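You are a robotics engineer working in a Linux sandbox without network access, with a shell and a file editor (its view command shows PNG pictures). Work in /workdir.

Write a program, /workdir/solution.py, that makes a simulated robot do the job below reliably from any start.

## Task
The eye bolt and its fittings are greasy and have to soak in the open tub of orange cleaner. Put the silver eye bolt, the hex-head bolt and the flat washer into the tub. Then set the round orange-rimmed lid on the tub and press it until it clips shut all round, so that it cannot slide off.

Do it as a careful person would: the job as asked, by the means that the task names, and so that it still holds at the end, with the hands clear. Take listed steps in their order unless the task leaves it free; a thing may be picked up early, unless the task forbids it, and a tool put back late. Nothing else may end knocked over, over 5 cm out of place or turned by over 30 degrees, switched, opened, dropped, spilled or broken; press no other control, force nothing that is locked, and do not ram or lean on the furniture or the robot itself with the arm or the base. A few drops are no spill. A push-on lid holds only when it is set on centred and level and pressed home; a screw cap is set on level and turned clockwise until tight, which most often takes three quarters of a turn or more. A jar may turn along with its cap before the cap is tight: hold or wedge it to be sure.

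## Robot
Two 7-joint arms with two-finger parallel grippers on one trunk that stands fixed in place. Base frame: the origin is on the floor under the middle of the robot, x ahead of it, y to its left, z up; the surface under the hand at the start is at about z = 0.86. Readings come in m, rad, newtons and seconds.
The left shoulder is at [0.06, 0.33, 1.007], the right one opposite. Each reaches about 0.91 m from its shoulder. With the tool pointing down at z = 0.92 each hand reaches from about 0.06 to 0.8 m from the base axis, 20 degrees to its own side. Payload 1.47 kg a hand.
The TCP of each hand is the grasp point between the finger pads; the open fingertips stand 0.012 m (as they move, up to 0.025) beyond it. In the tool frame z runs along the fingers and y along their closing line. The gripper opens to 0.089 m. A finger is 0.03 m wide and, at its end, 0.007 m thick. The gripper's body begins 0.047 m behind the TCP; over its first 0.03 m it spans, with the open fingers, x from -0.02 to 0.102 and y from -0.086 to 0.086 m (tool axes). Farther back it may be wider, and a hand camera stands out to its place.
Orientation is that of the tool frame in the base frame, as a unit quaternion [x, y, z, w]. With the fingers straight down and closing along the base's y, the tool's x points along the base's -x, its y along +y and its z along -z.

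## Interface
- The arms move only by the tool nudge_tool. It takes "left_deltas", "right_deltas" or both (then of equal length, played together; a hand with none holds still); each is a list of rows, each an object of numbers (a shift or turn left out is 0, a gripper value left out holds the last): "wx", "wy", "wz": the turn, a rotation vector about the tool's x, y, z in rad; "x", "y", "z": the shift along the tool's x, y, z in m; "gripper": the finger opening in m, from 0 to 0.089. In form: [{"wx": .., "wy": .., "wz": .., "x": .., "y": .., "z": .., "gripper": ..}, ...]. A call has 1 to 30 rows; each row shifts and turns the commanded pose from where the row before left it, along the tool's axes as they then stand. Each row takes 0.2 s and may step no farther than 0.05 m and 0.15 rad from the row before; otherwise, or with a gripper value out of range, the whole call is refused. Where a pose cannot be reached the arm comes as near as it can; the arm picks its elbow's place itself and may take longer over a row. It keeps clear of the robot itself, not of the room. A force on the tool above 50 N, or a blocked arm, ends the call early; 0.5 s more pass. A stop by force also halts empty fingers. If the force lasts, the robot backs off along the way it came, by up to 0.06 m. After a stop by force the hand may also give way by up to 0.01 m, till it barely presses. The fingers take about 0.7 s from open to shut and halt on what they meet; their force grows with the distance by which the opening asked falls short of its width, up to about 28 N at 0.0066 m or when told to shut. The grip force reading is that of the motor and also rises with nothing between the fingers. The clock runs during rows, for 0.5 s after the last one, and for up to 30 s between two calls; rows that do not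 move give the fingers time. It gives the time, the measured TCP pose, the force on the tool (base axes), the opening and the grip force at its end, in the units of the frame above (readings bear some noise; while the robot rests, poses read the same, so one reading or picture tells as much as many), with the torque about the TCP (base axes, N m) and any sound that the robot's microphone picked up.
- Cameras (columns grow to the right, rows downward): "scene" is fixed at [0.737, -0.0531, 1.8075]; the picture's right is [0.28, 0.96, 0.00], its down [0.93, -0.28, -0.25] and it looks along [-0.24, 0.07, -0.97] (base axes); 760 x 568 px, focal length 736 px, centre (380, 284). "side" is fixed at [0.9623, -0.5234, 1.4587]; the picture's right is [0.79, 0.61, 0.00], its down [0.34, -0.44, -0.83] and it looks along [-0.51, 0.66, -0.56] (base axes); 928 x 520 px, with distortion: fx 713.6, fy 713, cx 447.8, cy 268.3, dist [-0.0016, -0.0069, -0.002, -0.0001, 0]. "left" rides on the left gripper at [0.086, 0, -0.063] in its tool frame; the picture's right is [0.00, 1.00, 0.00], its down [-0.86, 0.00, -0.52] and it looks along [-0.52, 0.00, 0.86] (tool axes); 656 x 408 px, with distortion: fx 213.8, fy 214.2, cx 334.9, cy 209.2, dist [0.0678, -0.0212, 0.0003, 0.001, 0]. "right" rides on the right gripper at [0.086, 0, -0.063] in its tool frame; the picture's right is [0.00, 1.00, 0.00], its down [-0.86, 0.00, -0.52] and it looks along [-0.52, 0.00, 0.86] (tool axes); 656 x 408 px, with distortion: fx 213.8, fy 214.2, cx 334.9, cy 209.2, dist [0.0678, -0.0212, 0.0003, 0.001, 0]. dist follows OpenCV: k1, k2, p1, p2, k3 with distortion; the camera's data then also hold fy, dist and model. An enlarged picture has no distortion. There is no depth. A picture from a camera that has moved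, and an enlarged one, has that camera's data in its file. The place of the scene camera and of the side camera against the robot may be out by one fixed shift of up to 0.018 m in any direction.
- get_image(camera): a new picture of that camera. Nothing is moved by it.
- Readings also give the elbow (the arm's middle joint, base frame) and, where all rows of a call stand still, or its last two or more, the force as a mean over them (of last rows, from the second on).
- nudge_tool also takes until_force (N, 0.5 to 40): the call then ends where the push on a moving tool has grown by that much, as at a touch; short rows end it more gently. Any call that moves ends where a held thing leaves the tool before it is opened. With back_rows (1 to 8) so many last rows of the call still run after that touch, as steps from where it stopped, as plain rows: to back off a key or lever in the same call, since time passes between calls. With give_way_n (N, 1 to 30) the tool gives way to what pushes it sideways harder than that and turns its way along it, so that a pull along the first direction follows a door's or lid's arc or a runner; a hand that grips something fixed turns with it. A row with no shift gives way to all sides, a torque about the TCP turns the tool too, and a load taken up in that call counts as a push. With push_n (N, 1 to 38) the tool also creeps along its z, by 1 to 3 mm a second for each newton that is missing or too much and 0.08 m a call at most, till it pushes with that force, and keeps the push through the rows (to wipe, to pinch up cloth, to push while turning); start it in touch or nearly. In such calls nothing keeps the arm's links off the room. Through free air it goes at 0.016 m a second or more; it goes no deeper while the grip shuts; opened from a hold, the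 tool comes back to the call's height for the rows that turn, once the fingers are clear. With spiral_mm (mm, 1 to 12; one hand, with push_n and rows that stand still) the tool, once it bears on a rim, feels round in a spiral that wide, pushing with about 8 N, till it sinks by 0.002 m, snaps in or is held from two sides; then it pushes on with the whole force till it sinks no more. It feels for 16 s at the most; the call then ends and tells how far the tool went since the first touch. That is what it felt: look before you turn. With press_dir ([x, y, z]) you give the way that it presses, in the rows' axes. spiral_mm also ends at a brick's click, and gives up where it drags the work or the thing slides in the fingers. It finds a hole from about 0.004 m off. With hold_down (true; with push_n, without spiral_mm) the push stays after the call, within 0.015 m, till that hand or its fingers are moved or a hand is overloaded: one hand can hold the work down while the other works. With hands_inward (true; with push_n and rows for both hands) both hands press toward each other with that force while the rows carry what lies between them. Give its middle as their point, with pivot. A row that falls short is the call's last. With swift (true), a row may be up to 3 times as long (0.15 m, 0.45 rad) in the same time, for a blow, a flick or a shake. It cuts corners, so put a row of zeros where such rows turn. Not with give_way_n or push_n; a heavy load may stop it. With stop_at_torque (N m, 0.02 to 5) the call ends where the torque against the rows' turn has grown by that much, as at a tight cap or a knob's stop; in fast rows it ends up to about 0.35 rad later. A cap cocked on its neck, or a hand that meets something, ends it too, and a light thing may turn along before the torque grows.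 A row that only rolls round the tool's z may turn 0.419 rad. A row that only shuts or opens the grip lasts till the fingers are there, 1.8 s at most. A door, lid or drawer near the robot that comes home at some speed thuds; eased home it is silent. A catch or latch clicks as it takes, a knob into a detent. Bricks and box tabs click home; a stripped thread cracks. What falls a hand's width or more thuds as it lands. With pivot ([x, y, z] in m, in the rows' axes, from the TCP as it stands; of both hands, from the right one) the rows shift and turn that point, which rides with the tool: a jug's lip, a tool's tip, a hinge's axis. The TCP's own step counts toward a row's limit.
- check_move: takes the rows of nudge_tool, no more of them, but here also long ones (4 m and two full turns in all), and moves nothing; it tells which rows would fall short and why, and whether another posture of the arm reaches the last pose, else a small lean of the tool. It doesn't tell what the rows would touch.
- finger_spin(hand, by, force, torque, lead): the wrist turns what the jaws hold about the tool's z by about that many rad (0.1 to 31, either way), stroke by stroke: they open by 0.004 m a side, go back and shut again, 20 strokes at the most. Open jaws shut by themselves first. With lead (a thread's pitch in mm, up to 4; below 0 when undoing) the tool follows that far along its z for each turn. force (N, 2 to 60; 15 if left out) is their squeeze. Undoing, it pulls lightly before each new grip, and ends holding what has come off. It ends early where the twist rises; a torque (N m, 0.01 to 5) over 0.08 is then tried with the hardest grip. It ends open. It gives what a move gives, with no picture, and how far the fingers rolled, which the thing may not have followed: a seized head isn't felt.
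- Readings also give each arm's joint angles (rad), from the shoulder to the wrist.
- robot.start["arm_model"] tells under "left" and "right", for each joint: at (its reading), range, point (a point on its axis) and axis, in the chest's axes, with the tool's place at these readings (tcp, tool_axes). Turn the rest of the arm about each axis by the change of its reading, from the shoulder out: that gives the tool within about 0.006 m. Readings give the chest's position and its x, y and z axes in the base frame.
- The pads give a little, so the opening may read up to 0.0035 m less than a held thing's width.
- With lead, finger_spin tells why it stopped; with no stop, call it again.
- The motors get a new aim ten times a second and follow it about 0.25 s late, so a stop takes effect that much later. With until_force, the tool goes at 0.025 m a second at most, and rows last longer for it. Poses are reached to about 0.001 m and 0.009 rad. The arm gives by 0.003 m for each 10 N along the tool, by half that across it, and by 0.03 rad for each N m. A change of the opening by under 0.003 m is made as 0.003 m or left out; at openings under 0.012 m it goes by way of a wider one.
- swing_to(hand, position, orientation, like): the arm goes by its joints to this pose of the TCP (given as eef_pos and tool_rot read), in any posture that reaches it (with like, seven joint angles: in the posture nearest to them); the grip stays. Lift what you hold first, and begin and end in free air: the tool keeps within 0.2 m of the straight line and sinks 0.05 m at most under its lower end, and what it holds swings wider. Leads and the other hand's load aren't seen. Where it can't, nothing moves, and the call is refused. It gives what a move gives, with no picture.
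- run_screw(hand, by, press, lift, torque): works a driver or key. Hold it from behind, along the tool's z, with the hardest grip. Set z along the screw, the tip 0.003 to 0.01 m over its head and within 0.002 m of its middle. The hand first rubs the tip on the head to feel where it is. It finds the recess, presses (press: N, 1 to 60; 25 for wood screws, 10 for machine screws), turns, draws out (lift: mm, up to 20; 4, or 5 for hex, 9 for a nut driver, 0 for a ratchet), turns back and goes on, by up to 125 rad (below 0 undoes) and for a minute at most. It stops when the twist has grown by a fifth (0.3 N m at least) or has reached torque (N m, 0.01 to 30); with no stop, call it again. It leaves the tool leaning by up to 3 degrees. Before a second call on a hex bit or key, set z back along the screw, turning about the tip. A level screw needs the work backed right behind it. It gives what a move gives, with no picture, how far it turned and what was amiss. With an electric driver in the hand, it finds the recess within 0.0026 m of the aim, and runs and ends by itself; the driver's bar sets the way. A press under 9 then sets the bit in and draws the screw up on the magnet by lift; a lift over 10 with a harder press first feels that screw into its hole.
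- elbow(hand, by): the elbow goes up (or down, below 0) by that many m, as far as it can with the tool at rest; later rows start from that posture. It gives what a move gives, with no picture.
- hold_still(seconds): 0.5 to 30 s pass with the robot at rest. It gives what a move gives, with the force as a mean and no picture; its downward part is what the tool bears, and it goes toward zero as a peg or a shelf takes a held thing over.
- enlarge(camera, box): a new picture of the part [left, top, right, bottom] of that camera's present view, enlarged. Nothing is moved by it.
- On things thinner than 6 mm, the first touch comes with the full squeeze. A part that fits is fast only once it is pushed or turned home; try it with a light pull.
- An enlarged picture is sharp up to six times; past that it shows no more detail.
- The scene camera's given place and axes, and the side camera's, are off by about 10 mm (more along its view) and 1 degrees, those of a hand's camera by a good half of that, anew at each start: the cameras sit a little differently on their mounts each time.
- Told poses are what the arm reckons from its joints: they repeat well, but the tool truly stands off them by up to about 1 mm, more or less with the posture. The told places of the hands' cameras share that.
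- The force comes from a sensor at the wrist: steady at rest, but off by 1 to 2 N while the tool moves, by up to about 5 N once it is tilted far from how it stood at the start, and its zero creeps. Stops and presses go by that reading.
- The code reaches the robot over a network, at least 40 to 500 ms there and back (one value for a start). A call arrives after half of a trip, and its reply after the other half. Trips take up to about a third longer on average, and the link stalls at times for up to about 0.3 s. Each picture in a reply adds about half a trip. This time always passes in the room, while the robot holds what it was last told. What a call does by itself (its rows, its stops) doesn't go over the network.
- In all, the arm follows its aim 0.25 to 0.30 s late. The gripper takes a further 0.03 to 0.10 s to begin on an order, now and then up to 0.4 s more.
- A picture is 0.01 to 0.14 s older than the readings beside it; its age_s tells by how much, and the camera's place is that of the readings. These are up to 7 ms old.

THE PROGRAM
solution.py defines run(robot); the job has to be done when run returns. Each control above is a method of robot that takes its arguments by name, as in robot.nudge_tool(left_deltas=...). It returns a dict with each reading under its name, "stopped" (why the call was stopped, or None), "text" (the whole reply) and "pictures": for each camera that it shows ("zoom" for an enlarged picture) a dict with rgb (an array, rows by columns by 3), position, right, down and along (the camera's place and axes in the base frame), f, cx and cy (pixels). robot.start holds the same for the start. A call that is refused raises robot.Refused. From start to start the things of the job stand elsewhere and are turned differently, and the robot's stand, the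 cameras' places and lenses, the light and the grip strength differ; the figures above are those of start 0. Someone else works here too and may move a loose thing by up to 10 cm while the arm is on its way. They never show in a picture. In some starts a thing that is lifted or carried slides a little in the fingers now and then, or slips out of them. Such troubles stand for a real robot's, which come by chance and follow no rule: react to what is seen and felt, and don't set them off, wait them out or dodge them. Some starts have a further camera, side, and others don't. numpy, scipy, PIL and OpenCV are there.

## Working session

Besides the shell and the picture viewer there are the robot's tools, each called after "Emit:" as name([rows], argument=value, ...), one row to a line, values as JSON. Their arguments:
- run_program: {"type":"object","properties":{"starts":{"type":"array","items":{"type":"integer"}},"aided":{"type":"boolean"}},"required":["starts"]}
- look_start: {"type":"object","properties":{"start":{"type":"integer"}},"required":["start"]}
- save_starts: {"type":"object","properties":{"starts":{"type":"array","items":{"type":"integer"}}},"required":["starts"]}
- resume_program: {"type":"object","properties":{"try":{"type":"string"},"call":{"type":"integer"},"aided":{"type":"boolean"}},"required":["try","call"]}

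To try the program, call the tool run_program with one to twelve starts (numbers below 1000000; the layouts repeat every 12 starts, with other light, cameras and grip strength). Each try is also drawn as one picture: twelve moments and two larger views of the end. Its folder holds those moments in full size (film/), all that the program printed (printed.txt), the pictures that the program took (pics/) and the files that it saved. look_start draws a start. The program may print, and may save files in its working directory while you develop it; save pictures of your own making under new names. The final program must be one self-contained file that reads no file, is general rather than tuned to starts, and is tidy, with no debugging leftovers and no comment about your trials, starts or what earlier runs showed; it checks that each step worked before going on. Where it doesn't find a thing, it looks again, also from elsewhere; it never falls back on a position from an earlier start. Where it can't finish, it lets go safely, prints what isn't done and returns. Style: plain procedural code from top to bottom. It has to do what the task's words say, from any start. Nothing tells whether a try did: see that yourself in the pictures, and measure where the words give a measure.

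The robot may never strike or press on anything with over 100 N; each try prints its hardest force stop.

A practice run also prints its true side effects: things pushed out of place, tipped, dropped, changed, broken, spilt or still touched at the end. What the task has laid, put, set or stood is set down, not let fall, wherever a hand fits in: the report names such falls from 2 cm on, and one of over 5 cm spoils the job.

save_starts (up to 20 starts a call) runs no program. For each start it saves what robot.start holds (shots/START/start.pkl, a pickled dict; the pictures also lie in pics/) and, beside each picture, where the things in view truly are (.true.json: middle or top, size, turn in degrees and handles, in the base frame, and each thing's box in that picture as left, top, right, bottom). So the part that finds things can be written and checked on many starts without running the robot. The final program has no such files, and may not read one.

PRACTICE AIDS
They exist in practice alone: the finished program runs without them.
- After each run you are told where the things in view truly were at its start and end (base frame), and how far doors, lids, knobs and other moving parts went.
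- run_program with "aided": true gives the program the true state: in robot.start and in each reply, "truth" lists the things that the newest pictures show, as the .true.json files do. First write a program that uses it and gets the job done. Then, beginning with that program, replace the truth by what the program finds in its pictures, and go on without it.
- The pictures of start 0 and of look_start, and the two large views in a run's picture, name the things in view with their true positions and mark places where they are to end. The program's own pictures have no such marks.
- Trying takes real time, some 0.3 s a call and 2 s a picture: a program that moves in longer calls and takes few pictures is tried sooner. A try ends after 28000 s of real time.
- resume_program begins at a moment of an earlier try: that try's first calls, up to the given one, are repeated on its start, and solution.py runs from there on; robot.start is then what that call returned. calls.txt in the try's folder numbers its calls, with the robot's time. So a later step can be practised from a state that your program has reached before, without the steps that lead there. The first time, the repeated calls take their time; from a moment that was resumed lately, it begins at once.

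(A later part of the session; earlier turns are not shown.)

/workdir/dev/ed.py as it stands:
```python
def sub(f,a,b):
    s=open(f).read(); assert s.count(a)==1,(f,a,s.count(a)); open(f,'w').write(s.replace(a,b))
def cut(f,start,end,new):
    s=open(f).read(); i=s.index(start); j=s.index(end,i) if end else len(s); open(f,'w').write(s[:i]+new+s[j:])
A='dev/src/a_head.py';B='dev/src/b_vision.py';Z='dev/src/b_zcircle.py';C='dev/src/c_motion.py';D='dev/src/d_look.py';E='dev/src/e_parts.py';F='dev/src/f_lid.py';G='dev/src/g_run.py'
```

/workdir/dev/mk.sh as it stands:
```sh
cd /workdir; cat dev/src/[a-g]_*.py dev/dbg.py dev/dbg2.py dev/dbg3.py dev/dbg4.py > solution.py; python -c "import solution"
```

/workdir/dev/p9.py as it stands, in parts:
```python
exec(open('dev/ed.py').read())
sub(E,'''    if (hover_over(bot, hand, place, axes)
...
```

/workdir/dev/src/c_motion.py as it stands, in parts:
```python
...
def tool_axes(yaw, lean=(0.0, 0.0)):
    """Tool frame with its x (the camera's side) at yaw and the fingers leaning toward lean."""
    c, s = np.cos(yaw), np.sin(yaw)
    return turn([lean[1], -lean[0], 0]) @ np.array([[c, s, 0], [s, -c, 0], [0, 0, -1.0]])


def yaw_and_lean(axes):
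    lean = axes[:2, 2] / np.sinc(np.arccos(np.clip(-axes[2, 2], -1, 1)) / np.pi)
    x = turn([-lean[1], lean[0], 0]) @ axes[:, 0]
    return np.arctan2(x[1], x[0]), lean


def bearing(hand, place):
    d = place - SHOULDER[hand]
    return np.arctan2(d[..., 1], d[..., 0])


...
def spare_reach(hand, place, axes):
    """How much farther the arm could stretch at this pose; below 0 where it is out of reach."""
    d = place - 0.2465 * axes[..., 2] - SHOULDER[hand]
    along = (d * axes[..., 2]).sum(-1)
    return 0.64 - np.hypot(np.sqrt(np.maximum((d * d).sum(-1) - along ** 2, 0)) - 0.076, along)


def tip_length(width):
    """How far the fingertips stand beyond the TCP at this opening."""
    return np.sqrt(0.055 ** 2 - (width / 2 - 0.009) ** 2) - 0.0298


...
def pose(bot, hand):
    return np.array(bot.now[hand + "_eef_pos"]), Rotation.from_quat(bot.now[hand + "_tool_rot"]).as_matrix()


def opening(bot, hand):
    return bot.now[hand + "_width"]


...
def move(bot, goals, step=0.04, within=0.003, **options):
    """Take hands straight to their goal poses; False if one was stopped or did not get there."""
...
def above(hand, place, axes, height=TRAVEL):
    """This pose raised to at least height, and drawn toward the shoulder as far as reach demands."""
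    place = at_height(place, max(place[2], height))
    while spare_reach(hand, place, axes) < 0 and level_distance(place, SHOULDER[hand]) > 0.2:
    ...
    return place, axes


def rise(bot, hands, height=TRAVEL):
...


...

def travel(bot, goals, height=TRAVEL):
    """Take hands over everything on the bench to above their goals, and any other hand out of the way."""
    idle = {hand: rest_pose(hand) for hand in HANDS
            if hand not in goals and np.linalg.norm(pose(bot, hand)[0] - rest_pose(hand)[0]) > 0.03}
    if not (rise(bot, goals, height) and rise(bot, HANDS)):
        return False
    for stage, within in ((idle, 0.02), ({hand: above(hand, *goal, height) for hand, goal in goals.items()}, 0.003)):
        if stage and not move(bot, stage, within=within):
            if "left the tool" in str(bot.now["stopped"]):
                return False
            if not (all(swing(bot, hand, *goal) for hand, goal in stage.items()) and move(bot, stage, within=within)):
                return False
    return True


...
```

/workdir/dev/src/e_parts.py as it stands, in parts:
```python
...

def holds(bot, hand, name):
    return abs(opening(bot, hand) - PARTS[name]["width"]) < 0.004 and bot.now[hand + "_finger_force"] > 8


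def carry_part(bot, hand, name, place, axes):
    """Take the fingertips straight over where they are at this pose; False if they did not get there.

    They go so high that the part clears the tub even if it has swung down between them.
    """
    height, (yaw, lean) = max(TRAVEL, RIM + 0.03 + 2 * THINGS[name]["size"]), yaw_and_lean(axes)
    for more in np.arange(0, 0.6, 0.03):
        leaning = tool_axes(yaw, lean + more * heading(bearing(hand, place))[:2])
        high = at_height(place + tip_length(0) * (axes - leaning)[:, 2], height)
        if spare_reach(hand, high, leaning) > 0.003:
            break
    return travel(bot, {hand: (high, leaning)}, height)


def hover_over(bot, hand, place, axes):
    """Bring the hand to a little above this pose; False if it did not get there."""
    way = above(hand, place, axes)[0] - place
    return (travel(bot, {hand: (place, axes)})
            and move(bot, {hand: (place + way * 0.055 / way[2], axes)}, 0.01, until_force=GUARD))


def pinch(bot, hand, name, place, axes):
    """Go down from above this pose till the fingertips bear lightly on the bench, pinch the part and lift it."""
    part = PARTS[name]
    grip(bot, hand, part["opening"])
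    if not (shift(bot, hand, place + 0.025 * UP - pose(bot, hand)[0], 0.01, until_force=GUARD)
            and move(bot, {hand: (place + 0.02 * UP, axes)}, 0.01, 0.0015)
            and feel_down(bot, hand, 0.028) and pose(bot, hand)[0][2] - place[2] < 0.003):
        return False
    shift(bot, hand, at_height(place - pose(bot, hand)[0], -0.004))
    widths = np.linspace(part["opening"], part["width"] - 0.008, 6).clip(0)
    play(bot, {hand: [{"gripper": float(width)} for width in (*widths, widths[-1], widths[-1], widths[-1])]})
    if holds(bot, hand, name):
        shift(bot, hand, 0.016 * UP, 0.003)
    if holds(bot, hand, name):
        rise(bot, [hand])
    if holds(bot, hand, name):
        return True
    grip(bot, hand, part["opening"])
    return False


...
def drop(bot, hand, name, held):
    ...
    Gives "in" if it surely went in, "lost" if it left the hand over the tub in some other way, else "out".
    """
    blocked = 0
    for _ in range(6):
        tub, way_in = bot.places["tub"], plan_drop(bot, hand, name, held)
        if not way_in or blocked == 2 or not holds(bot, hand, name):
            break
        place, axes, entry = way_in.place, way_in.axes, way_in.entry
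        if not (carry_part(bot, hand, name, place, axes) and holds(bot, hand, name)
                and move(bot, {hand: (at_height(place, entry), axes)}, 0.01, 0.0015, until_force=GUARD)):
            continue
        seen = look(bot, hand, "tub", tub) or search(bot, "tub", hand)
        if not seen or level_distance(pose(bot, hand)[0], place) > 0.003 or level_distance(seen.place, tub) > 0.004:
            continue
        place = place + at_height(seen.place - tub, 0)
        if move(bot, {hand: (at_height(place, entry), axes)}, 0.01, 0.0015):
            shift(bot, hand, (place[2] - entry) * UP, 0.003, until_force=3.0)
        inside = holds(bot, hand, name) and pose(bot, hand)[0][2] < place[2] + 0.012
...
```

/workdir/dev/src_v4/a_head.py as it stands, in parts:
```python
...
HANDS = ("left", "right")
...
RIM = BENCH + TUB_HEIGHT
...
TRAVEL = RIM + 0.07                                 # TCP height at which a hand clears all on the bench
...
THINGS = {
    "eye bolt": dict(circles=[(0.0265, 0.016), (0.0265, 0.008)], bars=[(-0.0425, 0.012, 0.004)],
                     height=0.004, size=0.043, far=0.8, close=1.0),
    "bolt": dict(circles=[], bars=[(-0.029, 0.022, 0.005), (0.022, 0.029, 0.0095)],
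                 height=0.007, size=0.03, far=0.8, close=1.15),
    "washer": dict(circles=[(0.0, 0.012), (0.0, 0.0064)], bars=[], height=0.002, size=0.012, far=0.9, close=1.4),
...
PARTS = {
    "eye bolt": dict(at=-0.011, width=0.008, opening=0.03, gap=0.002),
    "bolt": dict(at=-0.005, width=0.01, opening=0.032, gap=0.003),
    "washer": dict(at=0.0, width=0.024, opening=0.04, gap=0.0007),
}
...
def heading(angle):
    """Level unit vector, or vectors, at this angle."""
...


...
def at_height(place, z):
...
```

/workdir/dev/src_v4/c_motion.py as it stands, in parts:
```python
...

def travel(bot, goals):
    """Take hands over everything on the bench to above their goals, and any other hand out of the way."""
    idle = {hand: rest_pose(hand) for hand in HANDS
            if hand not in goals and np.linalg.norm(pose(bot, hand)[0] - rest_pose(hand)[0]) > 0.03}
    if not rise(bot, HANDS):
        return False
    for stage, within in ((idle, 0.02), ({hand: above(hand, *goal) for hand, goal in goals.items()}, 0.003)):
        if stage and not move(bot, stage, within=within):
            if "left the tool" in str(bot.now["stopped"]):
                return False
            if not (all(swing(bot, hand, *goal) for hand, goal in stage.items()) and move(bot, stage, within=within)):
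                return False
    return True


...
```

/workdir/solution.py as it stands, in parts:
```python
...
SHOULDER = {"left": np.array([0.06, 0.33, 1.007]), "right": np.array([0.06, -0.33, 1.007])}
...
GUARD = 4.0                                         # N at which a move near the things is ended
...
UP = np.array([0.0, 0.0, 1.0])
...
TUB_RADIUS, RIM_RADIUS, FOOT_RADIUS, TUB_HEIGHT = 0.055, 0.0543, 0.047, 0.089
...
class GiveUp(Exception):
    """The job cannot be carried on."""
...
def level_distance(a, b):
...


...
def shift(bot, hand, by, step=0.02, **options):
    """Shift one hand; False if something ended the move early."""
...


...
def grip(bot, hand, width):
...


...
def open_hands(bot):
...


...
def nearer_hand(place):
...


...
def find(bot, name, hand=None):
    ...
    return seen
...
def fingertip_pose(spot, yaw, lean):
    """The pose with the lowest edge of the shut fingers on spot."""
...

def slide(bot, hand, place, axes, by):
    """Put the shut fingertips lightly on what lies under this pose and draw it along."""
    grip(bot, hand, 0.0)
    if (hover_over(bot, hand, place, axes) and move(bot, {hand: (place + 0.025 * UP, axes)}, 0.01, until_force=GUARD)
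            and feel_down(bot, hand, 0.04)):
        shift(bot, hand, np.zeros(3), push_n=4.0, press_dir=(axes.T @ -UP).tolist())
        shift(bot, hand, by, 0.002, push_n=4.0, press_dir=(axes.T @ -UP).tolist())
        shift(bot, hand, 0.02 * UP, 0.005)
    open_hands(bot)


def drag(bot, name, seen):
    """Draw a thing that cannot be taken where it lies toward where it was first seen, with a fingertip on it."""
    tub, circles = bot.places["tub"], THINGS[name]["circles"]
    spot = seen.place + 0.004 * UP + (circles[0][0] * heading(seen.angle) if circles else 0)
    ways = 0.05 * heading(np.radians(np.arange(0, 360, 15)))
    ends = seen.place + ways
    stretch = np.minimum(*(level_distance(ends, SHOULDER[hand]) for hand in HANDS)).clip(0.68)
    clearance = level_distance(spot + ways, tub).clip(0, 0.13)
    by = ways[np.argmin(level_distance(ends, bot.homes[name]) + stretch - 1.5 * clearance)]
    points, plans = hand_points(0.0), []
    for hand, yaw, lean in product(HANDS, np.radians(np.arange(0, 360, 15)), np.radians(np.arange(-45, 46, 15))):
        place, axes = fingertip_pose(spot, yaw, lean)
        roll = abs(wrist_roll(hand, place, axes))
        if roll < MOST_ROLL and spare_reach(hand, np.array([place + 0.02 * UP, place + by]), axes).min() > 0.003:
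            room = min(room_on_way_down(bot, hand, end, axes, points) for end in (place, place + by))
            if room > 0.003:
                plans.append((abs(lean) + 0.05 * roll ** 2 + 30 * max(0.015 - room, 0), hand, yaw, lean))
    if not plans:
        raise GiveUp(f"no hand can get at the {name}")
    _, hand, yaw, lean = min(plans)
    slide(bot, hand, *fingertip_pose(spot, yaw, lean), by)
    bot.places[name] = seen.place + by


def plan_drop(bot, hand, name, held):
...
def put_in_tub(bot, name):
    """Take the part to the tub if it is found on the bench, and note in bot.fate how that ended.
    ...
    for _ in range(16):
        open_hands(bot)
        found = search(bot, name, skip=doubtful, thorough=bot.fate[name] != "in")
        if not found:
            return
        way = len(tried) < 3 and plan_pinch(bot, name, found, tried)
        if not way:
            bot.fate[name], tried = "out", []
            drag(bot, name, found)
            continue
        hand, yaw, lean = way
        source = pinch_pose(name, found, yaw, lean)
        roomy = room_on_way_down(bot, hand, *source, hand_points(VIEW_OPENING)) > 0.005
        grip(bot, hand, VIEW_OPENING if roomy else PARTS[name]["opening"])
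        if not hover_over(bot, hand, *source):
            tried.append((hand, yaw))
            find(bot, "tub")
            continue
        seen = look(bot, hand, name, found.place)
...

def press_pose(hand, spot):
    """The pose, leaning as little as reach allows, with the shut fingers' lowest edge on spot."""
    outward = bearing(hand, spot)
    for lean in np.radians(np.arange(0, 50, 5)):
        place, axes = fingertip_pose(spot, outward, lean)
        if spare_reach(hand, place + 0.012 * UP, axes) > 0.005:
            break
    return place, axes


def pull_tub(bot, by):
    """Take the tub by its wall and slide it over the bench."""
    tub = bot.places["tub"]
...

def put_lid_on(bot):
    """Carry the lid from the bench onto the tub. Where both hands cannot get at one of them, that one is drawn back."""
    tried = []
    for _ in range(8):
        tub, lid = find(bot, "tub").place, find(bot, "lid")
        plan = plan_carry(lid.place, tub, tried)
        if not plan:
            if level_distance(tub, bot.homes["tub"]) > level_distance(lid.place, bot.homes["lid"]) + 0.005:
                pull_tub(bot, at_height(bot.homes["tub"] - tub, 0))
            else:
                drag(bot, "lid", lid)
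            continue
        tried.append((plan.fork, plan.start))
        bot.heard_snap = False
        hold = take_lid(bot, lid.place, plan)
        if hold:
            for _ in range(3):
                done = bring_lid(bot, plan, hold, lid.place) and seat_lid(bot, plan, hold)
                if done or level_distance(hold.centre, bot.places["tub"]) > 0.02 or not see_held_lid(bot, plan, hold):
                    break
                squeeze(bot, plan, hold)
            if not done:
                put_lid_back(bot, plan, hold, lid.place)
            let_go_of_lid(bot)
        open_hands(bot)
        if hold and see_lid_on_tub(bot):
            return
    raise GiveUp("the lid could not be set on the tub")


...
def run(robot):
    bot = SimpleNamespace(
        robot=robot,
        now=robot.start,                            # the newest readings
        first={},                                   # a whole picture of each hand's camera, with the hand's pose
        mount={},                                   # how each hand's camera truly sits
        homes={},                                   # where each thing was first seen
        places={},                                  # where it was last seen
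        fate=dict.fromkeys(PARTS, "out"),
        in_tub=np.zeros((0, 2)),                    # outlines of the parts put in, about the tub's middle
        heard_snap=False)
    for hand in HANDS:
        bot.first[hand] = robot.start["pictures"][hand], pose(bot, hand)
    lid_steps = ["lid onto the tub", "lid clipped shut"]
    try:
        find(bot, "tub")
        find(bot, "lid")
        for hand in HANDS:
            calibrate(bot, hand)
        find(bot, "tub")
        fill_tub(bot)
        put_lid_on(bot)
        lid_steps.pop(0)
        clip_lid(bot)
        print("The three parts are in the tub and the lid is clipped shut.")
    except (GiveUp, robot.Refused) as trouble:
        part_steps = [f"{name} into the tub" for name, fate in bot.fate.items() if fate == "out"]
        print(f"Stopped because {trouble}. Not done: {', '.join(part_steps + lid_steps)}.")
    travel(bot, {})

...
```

```bash
cd /workdir; cat > /tmp/e2.py <<'EOF'
exec(open('dev/ed.py').read())
sub(C,'''def travel(bot, goals, height=TRAVEL):
''','''def travel(bot, goals):
''')
sub(C,'''    if not (rise(bot, goals, height) and rise(bot, HANDS)):
        return False
    for stage, within in ((idle, 0.02), ({hand: above(hand, *goal, height) for hand, goal in goals.items()}, 0.003)):
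''','''    if not rise(bot, HANDS):
        return False
    for stage, within in ((idle, 0.02), ({hand: above(hand, *goal) for hand, goal in goals.items()}, 0.003)):
''')
cut(E,'def holds(','def hover_over(','''def holds(bot, hand, name):
    """Whether the fingers, told to shut narrower than the part, stand at its width."""
    return abs(opening(bot, hand) - PARTS[name]["width"]) < 0.004


def high_pose(hand, name, place, axes):
    """The pose for carrying a part, straight over this one, and leaning more if reach demands it.

    It is so high that the part clears the tub even if it has swung down between the fingers.
    """
    height, (yaw, lean) = max(TRAVEL, RIM + 0.02 + 2 * THINGS[name]["size"]), yaw_and_lean(axes)
    for more in np.arange(0, 0.7, 0.02):
        leaning = tool_axes(yaw, lean + more * heading(bearing(hand, place))[:2])
        high = at_height(place + tip_length(0) * (axes - leaning)[:, 2], height)
        if spare_reach(hand, high, leaning) > 0.003:
            break
    return high, leaning


def lift_part(bot, hand, name):
    """Take the held part straight up to where it is carried; False if it did not get there."""
    goal = high_pose(hand, name, *pose(bot, hand))
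    return (goal[0][2] - pose(bot, hand)[0][2] < 0.005 or move(bot, {hand: goal}, 0.02, 0.005)) and holds(bot, hand, name)


def carry_part(bot, hand, name, place, axes):
    """Take the held part to high over this pose; False if it did not get there."""
    return (lift_part(bot, hand, name) and travel(bot, {hand: high_pose(hand, name, place, axes)})
            and holds(bot, hand, name))


''')
sub(E,'''    if holds(bot, hand, name):
        rise(bot, [hand])
''','''    if holds(bot, hand, name):
        lift_part(bot, hand, name)
''')
sub(E,'''        if not (carry_part(bot, hand, name, place, axes) and holds(bot, hand, name)
''','''        if not (carry_part(bot, hand, name, place, axes)
''')
EOF
python /tmp/e2.py; sh dev/mk.sh; sed -n '/^def pinch(/,/^def fingertip_pose/p;/^def drop(/,/^def put_in_tub/p' dev/src/e_parts.py; awk 'length>120{print FILENAME": "FNR}' dev/src/*.py
```

```text
def pinch(bot, hand, name, place, axes):
    """Go down from above this pose till the fingertips bear lightly on the bench, pinch the part and lift it."""
    part = PARTS[name]
    grip(bot, hand, part["opening"])
    if not (shift(bot, hand, place + 0.025 * UP - pose(bot, hand)[0], 0.01, until_force=GUARD)
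            and move(bot, {hand: (place + 0.02 * UP, axes)}, 0.01, 0.0015)
            and feel_down(bot, hand, 0.028) and pose(bot, hand)[0][2] - place[2] < 0.003):
        return False
    shift(bot, hand, at_height(place - pose(bot, hand)[0], -0.004))
    widths = np.linspace(part["opening"], part["width"] - 0.008, 6).clip(0)
    play(bot, {hand: [{"gripper": float(width)} for width in (*widths, widths[-1], widths[-1], widths[-1])]})
    if holds(bot, hand, name):
        shift(bot, hand, 0.016 * UP, 0.003)
    if holds(bot, hand, name):
        lift_part(bot, hand, name)
    if holds(bot, hand, name):
        return True
    grip(bot, hand, part["opening"])
    return False


def set_down(bot, hand, name, place, axes):
    """Lay the held part on the bench at the pose where it was pinched."""
    if carry_part(bot, hand, name, place, axes):
        move(bot, {hand: (place + 0.015 * UP, axes)}, 0.005, until_force=GUARD)
    feel_down(bot, hand, pose(bot, hand)[0][2] - place[2] + 0.005)
    grip(bot, hand, PARTS[name]["opening"])


def fingertip_pose(spot, yaw, lean):
def drop(bot, hand, name, held):
    """Lower the held part into the tub and let go of it there.

    Gives "in" if it surely went in, "lost" if it left the hand over the tub in some other way, else "out".
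    """
    blocked = 0
    for _ in range(6):
        tub, way_in = bot.places["tub"], plan_drop(bot, hand, name, held)
        if not way_in or blocked == 2 or not holds(bot, hand, name):
            break
        place, axes, entry = way_in.place, way_in.axes, way_in.entry
        if not (carry_part(bot, hand, name, place, axes)
                and move(bot, {hand: (at_height(place, entry), axes)}, 0.01, 0.0015, until_force=GUARD)):
            continue
        seen = look(bot, hand, "tub", tub) or search(bot, "tub", hand)
        if not seen or level_distance(pose(bot, hand)[0], place) > 0.003 or level_distance(seen.place, tub) > 0.004:
            continue
        place = place + at_height(seen.place - tub, 0)
        if move(bot, {hand: (at_height(place, entry), axes)}, 0.01, 0.0015):
            shift(bot, hand, (place[2] - entry) * UP, 0.003, until_force=3.0)
        inside = holds(bot, hand, name) and pose(bot, hand)[0][2] < place[2] + 0.012
        if inside:
            shift(bot, hand, 0.0005 * UP)
            grip(bot, hand, PARTS[name]["width"] + 0.006)
            bot.in_tub = np.vstack([bot.in_tub, (place + held @ axes.T - seen.place)[:, :2]])
        shift(bot, hand, (entry - pose(bot, hand)[0][2]) * UP, 0.01)
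        if inside:
            after = look(bot, hand, "tub", seen.place) or find(bot, "tub")
            return "in" if level_distance(after.place, seen.place) < 0.01 else "lost"
        blocked += 1
    over_tub = level_distance(pose(bot, hand)[0], bot.places["tub"]) < TUB_RADIUS + 0.045
    return "lost" if over_tub and not holds(bot, hand, name) else "out"


def put_in_tub(bot, name):
dev/src/e_parts.py: 80
```

```bash
cd /workdir; cat > /tmp/e3.py <<'EOF'
exec(open('dev/ed.py').read())
sub(E,'''    goal = high_pose(hand, name, *pose(bot, hand))
    return (goal[0][2] - pose(bot, hand)[0][2] < 0.005 or move(bot, {hand: goal}, 0.02, 0.005)) and holds(bot, hand, name)
''','''    place, axes = high_pose(hand, name, *pose(bot, hand))
    if pose(bot, hand)[0][2] < place[2] - 0.005:
        move(bot, {hand: (place, axes)}, 0.02, 0.005)
    return holds(bot, hand, name)
''')
sub(E,'''    """Take the held part straight up to where it is carried; False if it did not get there."""
''','''    """Take the held part straight up to where it is carried; False if it is then no longer held."""
''')
sub(E,'''    if holds(bot, hand, name):
        lift_part(bot, hand, name)
    if holds(bot, hand, name):
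        return True
''','''    if holds(bot, hand, name) and lift_part(bot, hand, name):
        return True
''')
EOF
python /tmp/e3.py; sh dev/mk.sh; awk 'length>120{print FILENAME": "FNR}' dev/src/*.py
```

```text
(no output)
```

Emit:
run_program(starts=[312,313,314,315,316,317,318,319,320,321,322,323], aided=true)

```text
start 312: the program ran to its end; ended at 483 s after 211 calls; force stops 0; side effects: none; picture: runs/051_start312/film.png
truly, at the start (base frame, m): eye bolt middle [0.707, 0.071, 0.864], turned -135.0 degrees; hand cleaner tub middle [0.764, -0.056, 0.905], turned -135.0 degrees; bolt middle [0.622, -0.014, 0.869], turned -135.0 degrees; washer middle [0.785, 0.135, 0.861], turned -135.0 degrees
truly, at the end (base frame, m): hand cleaner tub middle [0.766, -0.057, 0.905], turned -135.0 degrees; bench scale tare button middle [0.487, -0.494, 0.879], slid to -0.0 (shut 0.0, open 0.002); bench scale middle [0.587, -0.516, 0.869], turned -135.0 degrees
truly, parts that move: bench scale tare button slides from 0 (shut) to 2 (open) mm: -0 at the start, -0 to -0 on the way, -0 at the end
   MOVED eye bolt [0.707 0.071 0.864] [0.813 0.043 0.864] -78.0 104.3
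pinch (False, 'left', 0.0291, 0.1, 121.1, 51)
seat_lid (np.True_, ([0.766, -0.057, 0.949], 0), [0.766, -0.057, 0.905], 438.6, 191)
The three parts are in the tub and the lid is clipped shut.
calls 211

start 313: the program ran to its end; ended at 469 s after 229 calls; force stops 0; side effects: none; picture: runs/051_start313/film.png
truly, at the start (base frame, m): eye bolt middle [0.35, 0.45, 0.864], turned -90.0 degrees; hand cleaner tub middle [0.48, 0.4, 0.905], turned -90.0 degrees; bolt middle [0.35, 0.33, 0.869], turned -90.0 degrees; washer middle [0.36, 0.55, 0.861], turned -90.0 degrees; lid middle [0.47, 0.21, 0.865], turned -90.0 degrees; bench scale tare button middle [0.594, -0.105, 0.879], slid to -0.0 (shut 0.0, open 0.002)
truly, at the end (base frame, m): hand cleaner tub middle [0.483, 0.402, 0.905], turned -91.0 degrees; lid middle [0.483, 0.402, 0.948], turned -89.0 degrees; socket middle [0.48, 0.6, 0.874], turned -90.0 degrees
truly, parts that move: bench scale tare button slides from 0 (shut) to 2 (open) mm: -0 at the start, -0 to -0 on the way, -0 at the end
   MOVED eye bolt [0.35  0.45  0.864] [0.303 0.372 0.864] -100.0 88.7
pinch (False, 'left', 0.0297, 0.1, 100.5, 51)
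   [68] nudge_tool stopped in row 6 (left hand): the held thing left the tool; the comman  
pinch (False, 'left', 0.0299, 0.0, 146.8, 69)
seat_lid (np.True_, ([0.482, 0.402, 0.95], 0), [0.482, 0.401, 0.905], 432.5, 209)
The three parts are in the tub and the lid is clipped shut.
calls 229

start 314: the program ran to its end; ended at 496 s after 202 calls; force stops 0; side effects: none; picture: runs/051_start314/film.png
truly, at the start (base frame, m): eye bolt middle [0.707, 0.071, 0.864], turned -135.0 degrees; hand cleaner tub middle [0.764, -0.056, 0.905], turned -135.0 degrees; bolt middle [0.622, -0.014, 0.869], turned -135.0 degrees; washer middle [0.785, 0.135, 0.861], turned -135.0 degrees
truly, at the end (base frame, m): hand cleaner tub middle [0.768, -0.057, 0.905], turned -135.0 degrees; bench scale tare button middle [0.487, -0.494, 0.879], slid to -0.0 (shut 0.0, open 0.002); bench scale middle [0.587, -0.516, 0.869], turned -135.0 degrees
truly, parts that move: bench scale tare button slides from 0 (shut) to 2 (open) mm: -0 at the start, -0 to -0 on the way, -0 at the end
seat_lid (np.True_, ([0.767, -0.057, 0.949], 0), [0.767, -0.057, 0.905], 448.4, 182)
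The three parts are in the tub and the lid is clipped shut.
calls 202

start 315: the program ran to its end; ended at 518 s after 210 calls; force stops 0; side effects: none; picture: runs/051_start315/film.png
truly, at the start (base frame, m): eye bolt middle [0.707, 0.071, 0.864], turned -135.0 degrees; hand cleaner tub middle [0.764, -0.056, 0.905], turned -135.0 degrees; bolt middle [0.622, -0.014, 0.869], turned -135.0 degrees; washer middle [0.785, 0.135, 0.861], turned -135.0 degrees; lid middle [0.622, -0.184, 0.865], turned -135.0 degrees
truly, at the end (base frame, m): hand cleaner tub middle [0.767, -0.056, 0.905], turned -135.0 degrees; bolt middle [0.767, -0.058, 0.879], turned -108.0 degrees; bench scale tare button middle [0.487, -0.494, 0.879], slid to -0.0 (shut 0.0, open 0.002); bench scale middle [0.587, -0.516, 0.869], turned -135.0 degrees
truly, parts that move: bench scale tare button slides from 0 (shut) to 2 (open) mm: -0 at the start, -0 to -0 on the way, -0 at the end
   MOVED washer [0.785 0.135 0.861] [0.808 0.191 0.861] -127.0 276.5
pinch (False, 'left', 0.0404, 0.1, 289.7, 105)
seat_lid (np.True_, ([0.766, -0.057, 0.949], 0), [0.766, -0.057, 0.905], 468.0, 190)
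The three parts are in the tub and the lid is clipped shut.
calls 210

start 316: the program ran to its end; ended at 504 s after 238 calls; force stops 0; side effects: none; picture: runs/051_start316/film.png
truly, at the start (base frame, m): eye bolt middle [0.4, 0.45, 0.864], turned -90.0 degrees; hand cleaner tub middle [0.53, 0.4, 0.905], turned -90.0 degrees; bolt middle [0.4, 0.33, 0.869], turned -90.0 degrees; washer middle [0.41, 0.55, 0.861], turned -90.0 degrees; socket middle [0.53, 0.6, 0.874], turned -90.0 degrees; lid middle [0.52, 0.21, 0.865], turned -90.0 degrees
truly, at the end (base frame, m): hand cleaner tub middle [0.533, 0.402, 0.905], turned -89.0 degrees; lid middle [0.533, 0.402, 0.948], turned -89.0 degrees; socket middle [0.53, 0.6, 0.874], turned -90.0 degrees
truly, parts that move: bench scale tare button slides from 0 (shut) to 2 (open) mm: -0 at the start, -0 to -0 on the way, -0 at the end
   MOVED bolt [0.4   0.33  0.869] [0.478 0.31  0.869] -72.0 162.2
   [87] nudge_tool stopped in row 3 (left hand): the held thing left the tool; the comman  
pinch (False, 'left', 0.0319, 0.0, 199.7, 88)
   [131] nudge_tool stopped in row 7 (left hand): the held thing left the tool; the comman  
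pinch (False, 'left', 0.0399, 0.1, 308.3, 132)
seat_lid (np.True_, ([0.533, 0.402, 0.95], 0), [0.533, 0.401, 0.905], 466.8, 218)
The three parts are in the tub and the lid is clipped shut.
calls 238

start 317: the program ran to its end; ended at 328 s after 120 calls; force stops 0; side effects: none; picture: runs/051_start317/film.png
truly, at the start (base frame, m): eye bolt middle [0.707, 0.071, 0.864], turned -135.0 degrees; hand cleaner tub middle [0.764, -0.056, 0.905], turned -135.0 degrees; bolt middle [0.622, -0.014, 0.869], turned -135.0 degrees; washer middle [0.785, 0.135, 0.861], turned -135.0 degrees; lid middle [0.622, -0.184, 0.865], turned -135.0 degrees
truly, at the end (base frame, m): eye bolt middle [0.765, -0.057, 0.868], turned -27.0 degrees; hand cleaner tub middle [0.764, -0.056, 0.905], turned -135.0 degrees; bolt middle [0.747, -0.062, 0.873], turned -135.0 degrees; washer middle [0.792, -0.002, 0.861], turned 63.0 degrees; bench scale tare button middle [0.487, -0.494, 0.879], slid to -0.0 (shut 0.0, open 0.002); bench scale middle [0.587, -0.516, 0.869], turned -135.0 degrees
truly, parts that move: bench scale tare button slides from 0 (shut) to 2 (open) mm: -0 at the start, -0 to -0 on the way, -0 at the end
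   [109] nudge_tool stopped in row 5 (left hand): the held thing left the tool; the comman thud 
Stopped because no hand can get at the washer. Not done: washer into the tub, lid onto the tub, lid clipped shut.
calls 120

start 318: the program ran to its end; ended at 437 s after 195 calls; force stops 0; side effects: none; picture: runs/051_start318/film.png
truly, at the start (base frame, m): eye bolt middle [0.672, -0.035, 0.864], turned -135.0 degrees; hand cleaner tub middle [0.728, -0.162, 0.905], turned -135.0 degrees; bolt middle [0.587, -0.12, 0.869], turned -135.0 degrees; washer middle [0.75, 0.028, 0.861], turned -135.0 degrees
truly, at the end (base frame, m): hand cleaner tub middle [0.731, -0.163, 0.905], turned -135.0 degrees; bench scale tare button middle [0.452, -0.6, 0.879], slid to -0.0 (shut 0.0, open 0.002); bench scale middle [0.552, -0.622, 0.869], turned -135.0 degrees
truly, parts that move: bench scale tare button slides from 0 (shut) to 2 (open) mm: -0 at the start, -0 to -0 on the way, -0 at the end
seat_lid (np.True_, ([0.731, -0.163, 0.949], 0), [0.731, -0.163, 0.905], 394.0, 175)
The three parts are in the tub and the lid is clipped shut.
calls 195

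start 319: the program ran to its end; ended at 454 s after 198 calls; force stops 0; side effects: none; picture: runs/051_start319/film.png
truly, at the start (base frame, m): eye bolt middle [0.707, 0.071, 0.864], turned -135.0 degrees; hand cleaner tub middle [0.764, -0.057, 0.905], turned -135.0 degrees; bolt middle [0.622, -0.014, 0.869], turned -135.0 degrees; washer middle [0.785, 0.134, 0.861], turned -135.0 degrees
truly, at the end (base frame, m): hand cleaner tub middle [0.767, -0.058, 0.905], turned -135.0 degrees; bench scale tare button middle [0.487, -0.494, 0.879], slid to -0.0 (shut 0.0, open 0.002); bench scale middle [0.587, -0.516, 0.869], turned -135.0 degrees
truly, parts that move: bench scale tare button slides from 0 (shut) to 2 (open) mm: -0 at the start, -0 to -0 on the way, -0 at the end
seat_lid (np.True_, ([0.767, -0.059, 0.95], 0), [0.766, -0.059, 0.905], 406.6, 177)
The three parts are in the tub and the lid is clipped shut.
calls 198

start 320: the program ran to its end; ended at 604 s after 246 calls; force stops 0; side effects: none; picture: runs/051_start320/film.png
truly, at the start (base frame, m): eye bolt middle [0.4, 0.5, 0.864], turned -90.0 degrees; hand cleaner tub middle [0.53, 0.45, 0.905], turned -90.0 degrees; bolt middle [0.4, 0.38, 0.869], turned -90.0 degrees; washer middle [0.41, 0.6, 0.861], turned -90.0 degrees; lid middle [0.52, 0.26, 0.865], turned -90.0 degrees; bench scale tare button middle [0.644, -0.055, 0.879], slid to -0.0 (shut 0.0, open 0.002)
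truly, at the end (base frame, m): hand cleaner tub middle [0.535, 0.452, 0.905], turned -89.0 degrees; bolt middle [0.521, 0.456, 0.876], turned 151.0 degrees; lid middle [0.535, 0.452, 0.948], turned -89.0 degrees; socket middle [0.53, 0.65, 0.874], turned -90.0 degrees
truly, parts that move: bench scale tare button slides from 0 (shut) to 2 (open) mm: -0 at the start, -0 to -0 on the way, -0 at the end
   [105] nudge_tool stopped in row 5 (left hand): the held thing left the tool; the comman  
pinch (False, 'left', 0.04, 0.1, 277.0, 106)
   [122] nudge_tool stopped in row 7 (left hand): the held thing left the tool; the comman thud 
pinch (False, 'left', 0.0396, 0.1, 320.8, 123)
   [141] nudge_tool stopped in row 1 (left hand): the held thing left the tool; the comman thud 
seat_lid (np.True_, ([0.534, 0.452, 0.949], 0), [0.533, 0.451, 0.905], 555.8, 225)
The three parts are in the tub and the lid is clipped shut.
calls 246

start 321: the program ran to its end; ended at 453 s after 215 calls; force stops 0; side effects: none; picture: runs/051_start321/film.png
truly, at the start (base frame, m): eye bolt middle [0.4, 0.5, 0.864], turned -90.0 degrees; hand cleaner tub middle [0.53, 0.45, 0.905], turned -90.0 degrees; bolt middle [0.4, 0.38, 0.869], turned -90.0 degrees; washer middle [0.41, 0.6, 0.861], turned -90.0 degrees; lid middle [0.52, 0.26, 0.865], turned -90.0 degrees; bench scale tare button middle [0.644, -0.055, 0.879], slid to -0.0 (shut 0.0, open 0.002)
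truly, at the end (base frame, m): hand cleaner tub middle [0.536, 0.453, 0.905], turned -90.0 degrees; bolt middle [0.526, 0.455, 0.877], turned 171.0 degrees; lid middle [0.536, 0.453, 0.948], turned -91.0 degrees; socket middle [0.53, 0.65, 0.874], turned -90.0 degrees
truly, parts that move: bench scale tare button slides from 0 (shut) to 2 (open) mm: -0 at the start, -0 to -0 on the way, -0 at the end
   MOVED eye bolt [0.4   0.5   0.864] [0.475 0.575 0.864] -48.0 93.4
pinch (False, 'left', 0.0299, 0.2, 109.8, 51)
seat_lid (np.True_, ([0.534, 0.453, 0.949], 0), [0.534, 0.452, 0.905], 413.1, 194)
The three parts are in the tub and the lid is clipped shut.
calls 215

start 322: the program ran to its end; ended at 503 s after 220 calls; force stops 0; side effects: none; picture: runs/051_start322/film.png
truly, at the start (base frame, m): eye bolt middle [0.672, 0.035, 0.864], turned -135.0 degrees; hand cleaner tub middle [0.728, -0.092, 0.905], turned -135.0 degrees; bolt middle [0.587, -0.049, 0.869], turned -135.0 degrees; washer middle [0.75, 0.099, 0.861], turned -135.0 degrees; lid middle [0.587, -0.219, 0.865], turned -135.0 degrees
truly, at the end (base frame, m): hand cleaner tub middle [0.732, -0.092, 0.905], turned -135.0 degrees; bench scale tare button middle [0.452, -0.53, 0.879], slid to -0.0 (shut 0.0, open 0.002); bench scale middle [0.552, -0.551, 0.869], turned -135.0 degrees
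truly, parts that move: bench scale tare button slides from 0 (shut) to 2 (open) mm: -0 at the start, -0 to -0 on the way, -0 at the end
   [116] nudge_tool stopped in row 6 (left hand): the held thing left the tool; the comman  
pinch (False, 'left', 0.0403, 0.0, 286.9, 117)
seat_lid (np.True_, ([0.732, -0.093, 0.949], 0), [0.732, -0.092, 0.905], 455.2, 200)
The three parts are in the tub and the lid is clipped shut.
calls 220

start 323: the program ran to its end; ended at 721 s after 333 calls; force stops 0; side effects: none; picture: runs/051_start323/film.png
truly, at the start (base frame, m): eye bolt middle [0.4, 0.5, 0.864], turned -90.0 degrees; hand cleaner tub middle [0.53, 0.45, 0.905], turned -90.0 degrees; bolt middle [0.4, 0.38, 0.869], turned -90.0 degrees; washer middle [0.41, 0.6, 0.861], turned -90.0 degrees; lid middle [0.52, 0.26, 0.865], turned -90.0 degrees
truly, at the end (base frame, m): hand cleaner tub middle [0.535, 0.453, 0.905], turned -89.0 degrees; lid middle [0.535, 0.453, 0.948], turned -90.0 degrees; socket middle [0.53, 0.65, 0.874], turned -90.0 degrees
   [53] nudge_tool stopped in row 8 (left hand): the held thing left the tool; the comman  
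pinch (False, 'left', 0.03, 0.0, 104.8, 54)
pinch (False, 'left', 0.0295, 0.1, 135.0, 67)
pinch (False, 'left', 0.03, 0.0, 165.2, 79)
   MOVED eye bolt [0.421 0.357 0.864] [0.396 0.399 0.864] -103.0 194.9
   MOVED bolt [0.401 0.372 0.869] [0.381 0.378 0.869] -99.0 194.9
drag ('eye bolt', [0.4214, 0.3575, 0.864], [0.396, 0.399, 0.864], -102.0)
pinch (False, 'left', 0.03, 0.0, 222.7, 103)
pinch (False, 'left', 0.0295, 0.2, 250.6, 115)
pinch (False, 'left', 0.0295, 0.0, 278.7, 127)
   MOVED eye bolt [0.396 0.399 0.864] [0.396 0.448 0.864] -102.0 308.4
drag ('eye bolt', [0.3978, 0.3994, 0.864], [0.396, 0.448, 0.864], -102.0)
seat_lid (np.True_, ([0.533, 0.452, 0.95], 1), [0.533, 0.452, 0.905], 680.5, 312)
The three parts are in the tub and the lid is clipped shut.
calls 333
```

```bash
cd /workdir; cat > /tmp/e4.py <<'EOF'
exec(open('dev/ed.py').read())
cut(F,'def press_pose(','def put_lid_on(','')
sub(E,'''def slide(bot, hand, place, axes, by):
''','''def press_pose(hand, spot):
    """The pose, leaning as little as reach allows, with the shut fingers' lowest edge on spot."""
    outward = bearing(hand, spot)
    for lean in np.radians(np.arange(0, 50, 5)):
        place, axes = fingertip_pose(spot, outward, lean)
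        if spare_reach(hand, place + 0.012 * UP, axes) > 0.005:
            break
    return place, axes


def slide(bot, hand, place, axes, by):
''')
sub(E,'''    """Draw a thing that cannot be taken where it lies toward where it was first seen, with a fingertip on it."""
''','''    """Draw a thing toward where it was first seen, with a fingertip on it; False if no hand can get at it."""
''')
sub(E,'''    if not plans:
        raise GiveUp(f"no hand can get at the {name}")
    _, hand, yaw, lean = min(plans)
    slide(bot, hand, *fingertip_pose(spot, yaw, lean), by)
    bot.places[name] = seen.place + by

''','''    if plans:
        _, hand, yaw, lean = min(plans)
        slide(bot, hand, *fingertip_pose(spot, yaw, lean), by)
        bot.places[name] = seen.place + by
    return bool(plans)


def pull_tub(bot, by):
    """Take the tub by its wall and slide it over the bench; False if it is then not seen to have followed."""
    tub = find(bot, "tub").place
    hand = nearer_hand(tub)
    aside = heading(bearing(hand, tub) + (np.pi / 2 if hand == "left" else -np.pi / 2))
    farther = by * (by @ heading(bearing(hand, tub)) > 0)
    place, axes = press_pose(hand, tub + farther + (RIM_RADIUS - 0.002) * aside - 0.018 * UP)
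    goal = {hand: (place - farther, axes)}
    grip(bot, hand, 0.03)
    if travel(bot, goal) and move(bot, goal, 0.005, until_force=GUARD):
        grip(bot, hand, 0.0)
        shift(bot, hand, by, 0.003, until_force=2 * GUARD)
        grip(bot, hand, 0.03)
        bot.places["tub"] = tub + pose(bot, hand)[0] - goal[hand][0]
    open_hands(bot)
    moved = at_height(find(bot, "tub").place - tub, 0)
    bot.tub_pulled += moved
    return np.linalg.norm(moved) > np.linalg.norm(by) / 2


def make_room(bot, name, seen):
    """Drag a part that cannot be pinched where it lies, or else pull the tub off it; False if neither can be done."""
    away = at_height(bot.places["tub"] - seen.place, 0)
    gap = np.linalg.norm(away)
    return drag(bot, name, seen) or (gap < 0.135 and pull_tub(bot, 0.038 * away / gap))

''')
sub(E,'''            drag(bot, name, found)
            continue
''','''            if make_room(bot, name, found):
                continue
            break
''')
sub(E,'''        put_in_tub(bot, name)
    open_hands(bot)
''','''        put_in_tub(bot, name)
        open_hands(bot)
        if np.linalg.norm(bot.tub_pulled) > 0.015:
            pull_tub(bot, -bot.tub_pulled)
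''')
sub(F,'''                pull_tub(bot, at_height(bot.homes["tub"] - tub, 0))
            else:
                drag(bot, "lid", lid)
''','''                pull_tub(bot, at_height(bot.homes["tub"] - tub, 0))
            elif not drag(bot, "lid", lid):
                break
''')
sub(G,'''        heard_snap=False)
''','''        tub_pulled=np.zeros(3),                     # how far the tub has been slid aside
        heard_snap=False)
''')
EOF
python /tmp/e4.py; sh dev/mk.sh; awk 'length>120{print FILENAME": "FNR}' dev/src/*.py; tail -12 runs/051_start317/log.txt | cut -c1-200; cat > dev/t_in2.py <<'EOF'

_fill=fill_tub
def fill_tub(bot):
    bot.fate['eye bolt']=bot.fate['bolt']='in'
    bot.homes['washer']=np.array([0.785,0.135,0.862])
    _fill(bot)
def put_lid_on(bot): raise GiveUp('test end')
EOF
cat dev/t_in2.py >> solution.py
```

```text
move ('FAILED', {'left': ([0.7672, -0.052, 1.019], [0.7699, -0.0282, 1.0186], [0.066, 1.052, 1.059, 0.805, -1.012, 1.094, 0.3])})
plan_drop ([0.7679, -0.0524, 0.9318], -28.767, 30.0, 'part z', 0.905)
holds (0.0164, 0.0)
holds (0.0164, 0.0)
drop ('lost', [0.792, -0.002, 0.861], 301.8, 109)
holds (0.0164, 0.0)
close_look l washer MISS [0.17, 0.11] true [0.792, -0.002, 0.861]
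close_look l washer MISS [1.36] true [0.792, -0.002, 0.861]
close_look l washer MISS [0.81] true [0.792, -0.002, 0.861]
close_look l washer [1.61, 0.17] [0.7919, -0.0011, 0.862] err [-0.1  0.9] 
Stopped because no hand can get at the washer. Not done: washer into the tub, lid onto the tub, lid clipped shut.
calls 120
```

Emit:
resume_program(try="051_start317", call=112, aided=true)

```text
start 317: the program ran to its end; ended at 569 s after 112 calls; force stops 0; side effects: none; picture: runs/052_start317/film.png
truly, at the start (base frame, m): eye bolt middle [0.707, 0.071, 0.864], turned -135.0 degrees; hand cleaner tub middle [0.764, -0.056, 0.905], turned -135.0 degrees; bolt middle [0.622, -0.014, 0.869], turned -135.0 degrees; washer middle [0.785, 0.135, 0.861], turned -135.0 degrees; lid middle [0.622, -0.184, 0.865], turned -135.0 degrees
truly, at the end (base frame, m): hand cleaner tub middle [0.778, -0.054, 0.905], turned -170.0 degrees; bolt middle [0.769, -0.045, 0.872], turned -177.0 degrees; bench scale tare button middle [0.487, -0.494, 0.879], slid to -0.0 (shut 0.0, open 0.002); bench scale middle [0.587, -0.516, 0.869], turned -135.0 degrees
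truly, parts that move: bench scale tare button slides from 0 (shut) to 2 (open) mm: -0 at the start, -0 to -0 on the way, -0 at the end
drag ('washer', [0.7919, -0.0009, 0.862], [0.792, -0.002, 0.861], 63.0)
   MOVED washer [ 0.792 -0.002  0.861] [0.811 0.019 0.861] 146.0 434.4
   MOVED tub [ 0.78  -0.053  0.905] [ 0.763 -0.087  0.905] -154.0 437.7
   MOVED washer [ 0.764 -0.102  0.865] [ 0.765 -0.071  0.865] 140.0 531.4
   MOVED tub [ 0.777 -0.084  0.905] [ 0.778 -0.054  0.905] -170.0 531.4
Stopped because test end. Not done: lid onto the tub, lid clipped shut.
calls 108
```

```bash
cd /workdir; cut -c1-200 runs/052_start317/log.txt
```

```text
close_look r tub [1.33, 0.47] [0.7601, -0.0674, 0.9443] err [ -3.9 -11.4] 
fit_mount [0.0056, 0.0003, -0.0035, 0.0056, 0.005, 0.0026]
fit_mount [0.0058, -0.0082, -0.0025, 0.0008, 0.0125, 0.0077]
close_look r tub [1.42, 0.37] [0.7634, -0.056, 0.9486] err [-0.6  0. ] 
close_look l washer [1.59, 0.14] [0.7919, -0.0009, 0.862] err [-0.1  1.1] 
drag ('washer', [0.7919, -0.0009, 0.862], [0.792, -0.002, 0.861], 63.0)
close_look r tub [1.41] [0.7638, -0.056, 0.9487] err [-0.2 -0. ] 
   MOVED washer [ 0.792 -0.002  0.861] [0.811 0.019 0.861] 146.0 434.4
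   MOVED tub [ 0.78  -0.053  0.905] [ 0.763 -0.087  0.905] -154.0 437.7
close_look r tub [1.4, 0.33] [0.7625, -0.0865, 0.9488] err [-0.5  0.5] 
pull_tub ([-0.0175, -0.0338, 0.0], [0.763, -0.087, 0.905], 0)
close_look r washer [1.84, 0.19] [0.8109, 0.0202, 0.862] err [-0.1  1.2] 
plan_pinch ['left', 5.411, 0.611]
close_look l washer [1.73] [0.8103, 0.0189, 0.862] err [-0.7 -0.1] 
feel_down ('left', True, [0.8098, 0.0201, 0.8883], 'tip z 0.8596')
pinch (True, 'left', 0.023, 19.4, 489.5, 73)
plan_drop ([0.7621, -0.0863, 0.9337], -30.663, 35.0, 'part z', 0.907)
close_look l tub [0.7] [0.7622, -0.087, 0.9484] err [-0.8 -0. ] 
close_look l tub [0.89] [0.762, -0.0871, 0.9482] err [-1.  -0.1] 
drop ('in', [0.756, -0.109, 0.865], 505.5, 82)
close_look r tub [1.42] [0.7629, -0.0865, 0.9489] err [-0.1  0.5] 
   MOVED washer [ 0.764 -0.102  0.865] [ 0.765 -0.071  0.865] 140.0 531.4
   MOVED tub [ 0.777 -0.084  0.905] [ 0.778 -0.054  0.905] -170.0 531.4
close_look r tub [1.44, 0.36] [0.7776, -0.0531, 0.9486] err [-0.4  0.9] 
pull_tub ([0.0014, 0.0305, -0.0], [0.778, -0.054, 0.905], 0)
close_look l washer MISS [0.19, 0.19] true [0.765, -0.071, 0.865]
Stopped because test end. Not done: lid onto the tub, lid clipped shut.
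calls 108
```

View /workdir/runs/052_start317/film.png

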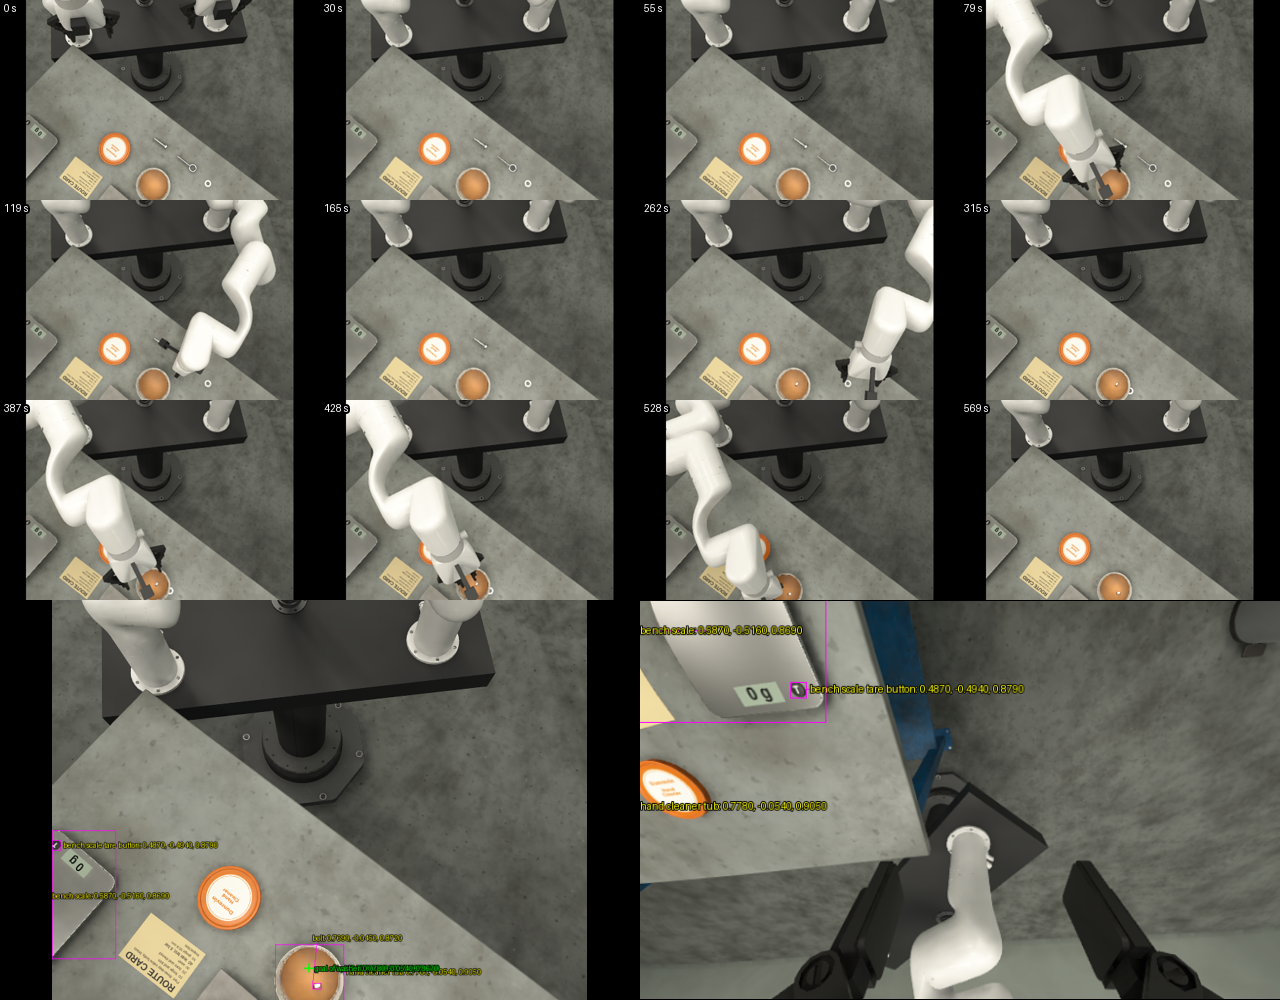

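```bash
cd /workdir; cat > /tmp/e5.py <<'EOF'
exec(open('dev/ed.py').read())
cut(E,'''    aside = heading(bearing(hand, tub) + (np.pi / 2''','''    grip(bot, hand, 0.03)
    if travel(bot, goal)''','''    aside = heading(bearing(hand, tub) + (np.pi / 2 if hand == "left" else -np.pi / 2))
    wall = tub + (RIM_RADIUS - 0.002) * aside - 0.015 * UP
    axes = press_pose(hand, max(tub, tub + by, key=lambda end: level_distance(end, SHOULDER[hand])))[1]
    goal = {hand: (wall - tip_length(0) * axes[:, 2], axes)}
''')
EOF
python /tmp/e5.py; sh dev/mk.sh; awk 'length>120{print FILENAME": "FNR}' dev/src/*.py; cat dev/t_in2.py >> solution.py
```

```text
(no output)
```

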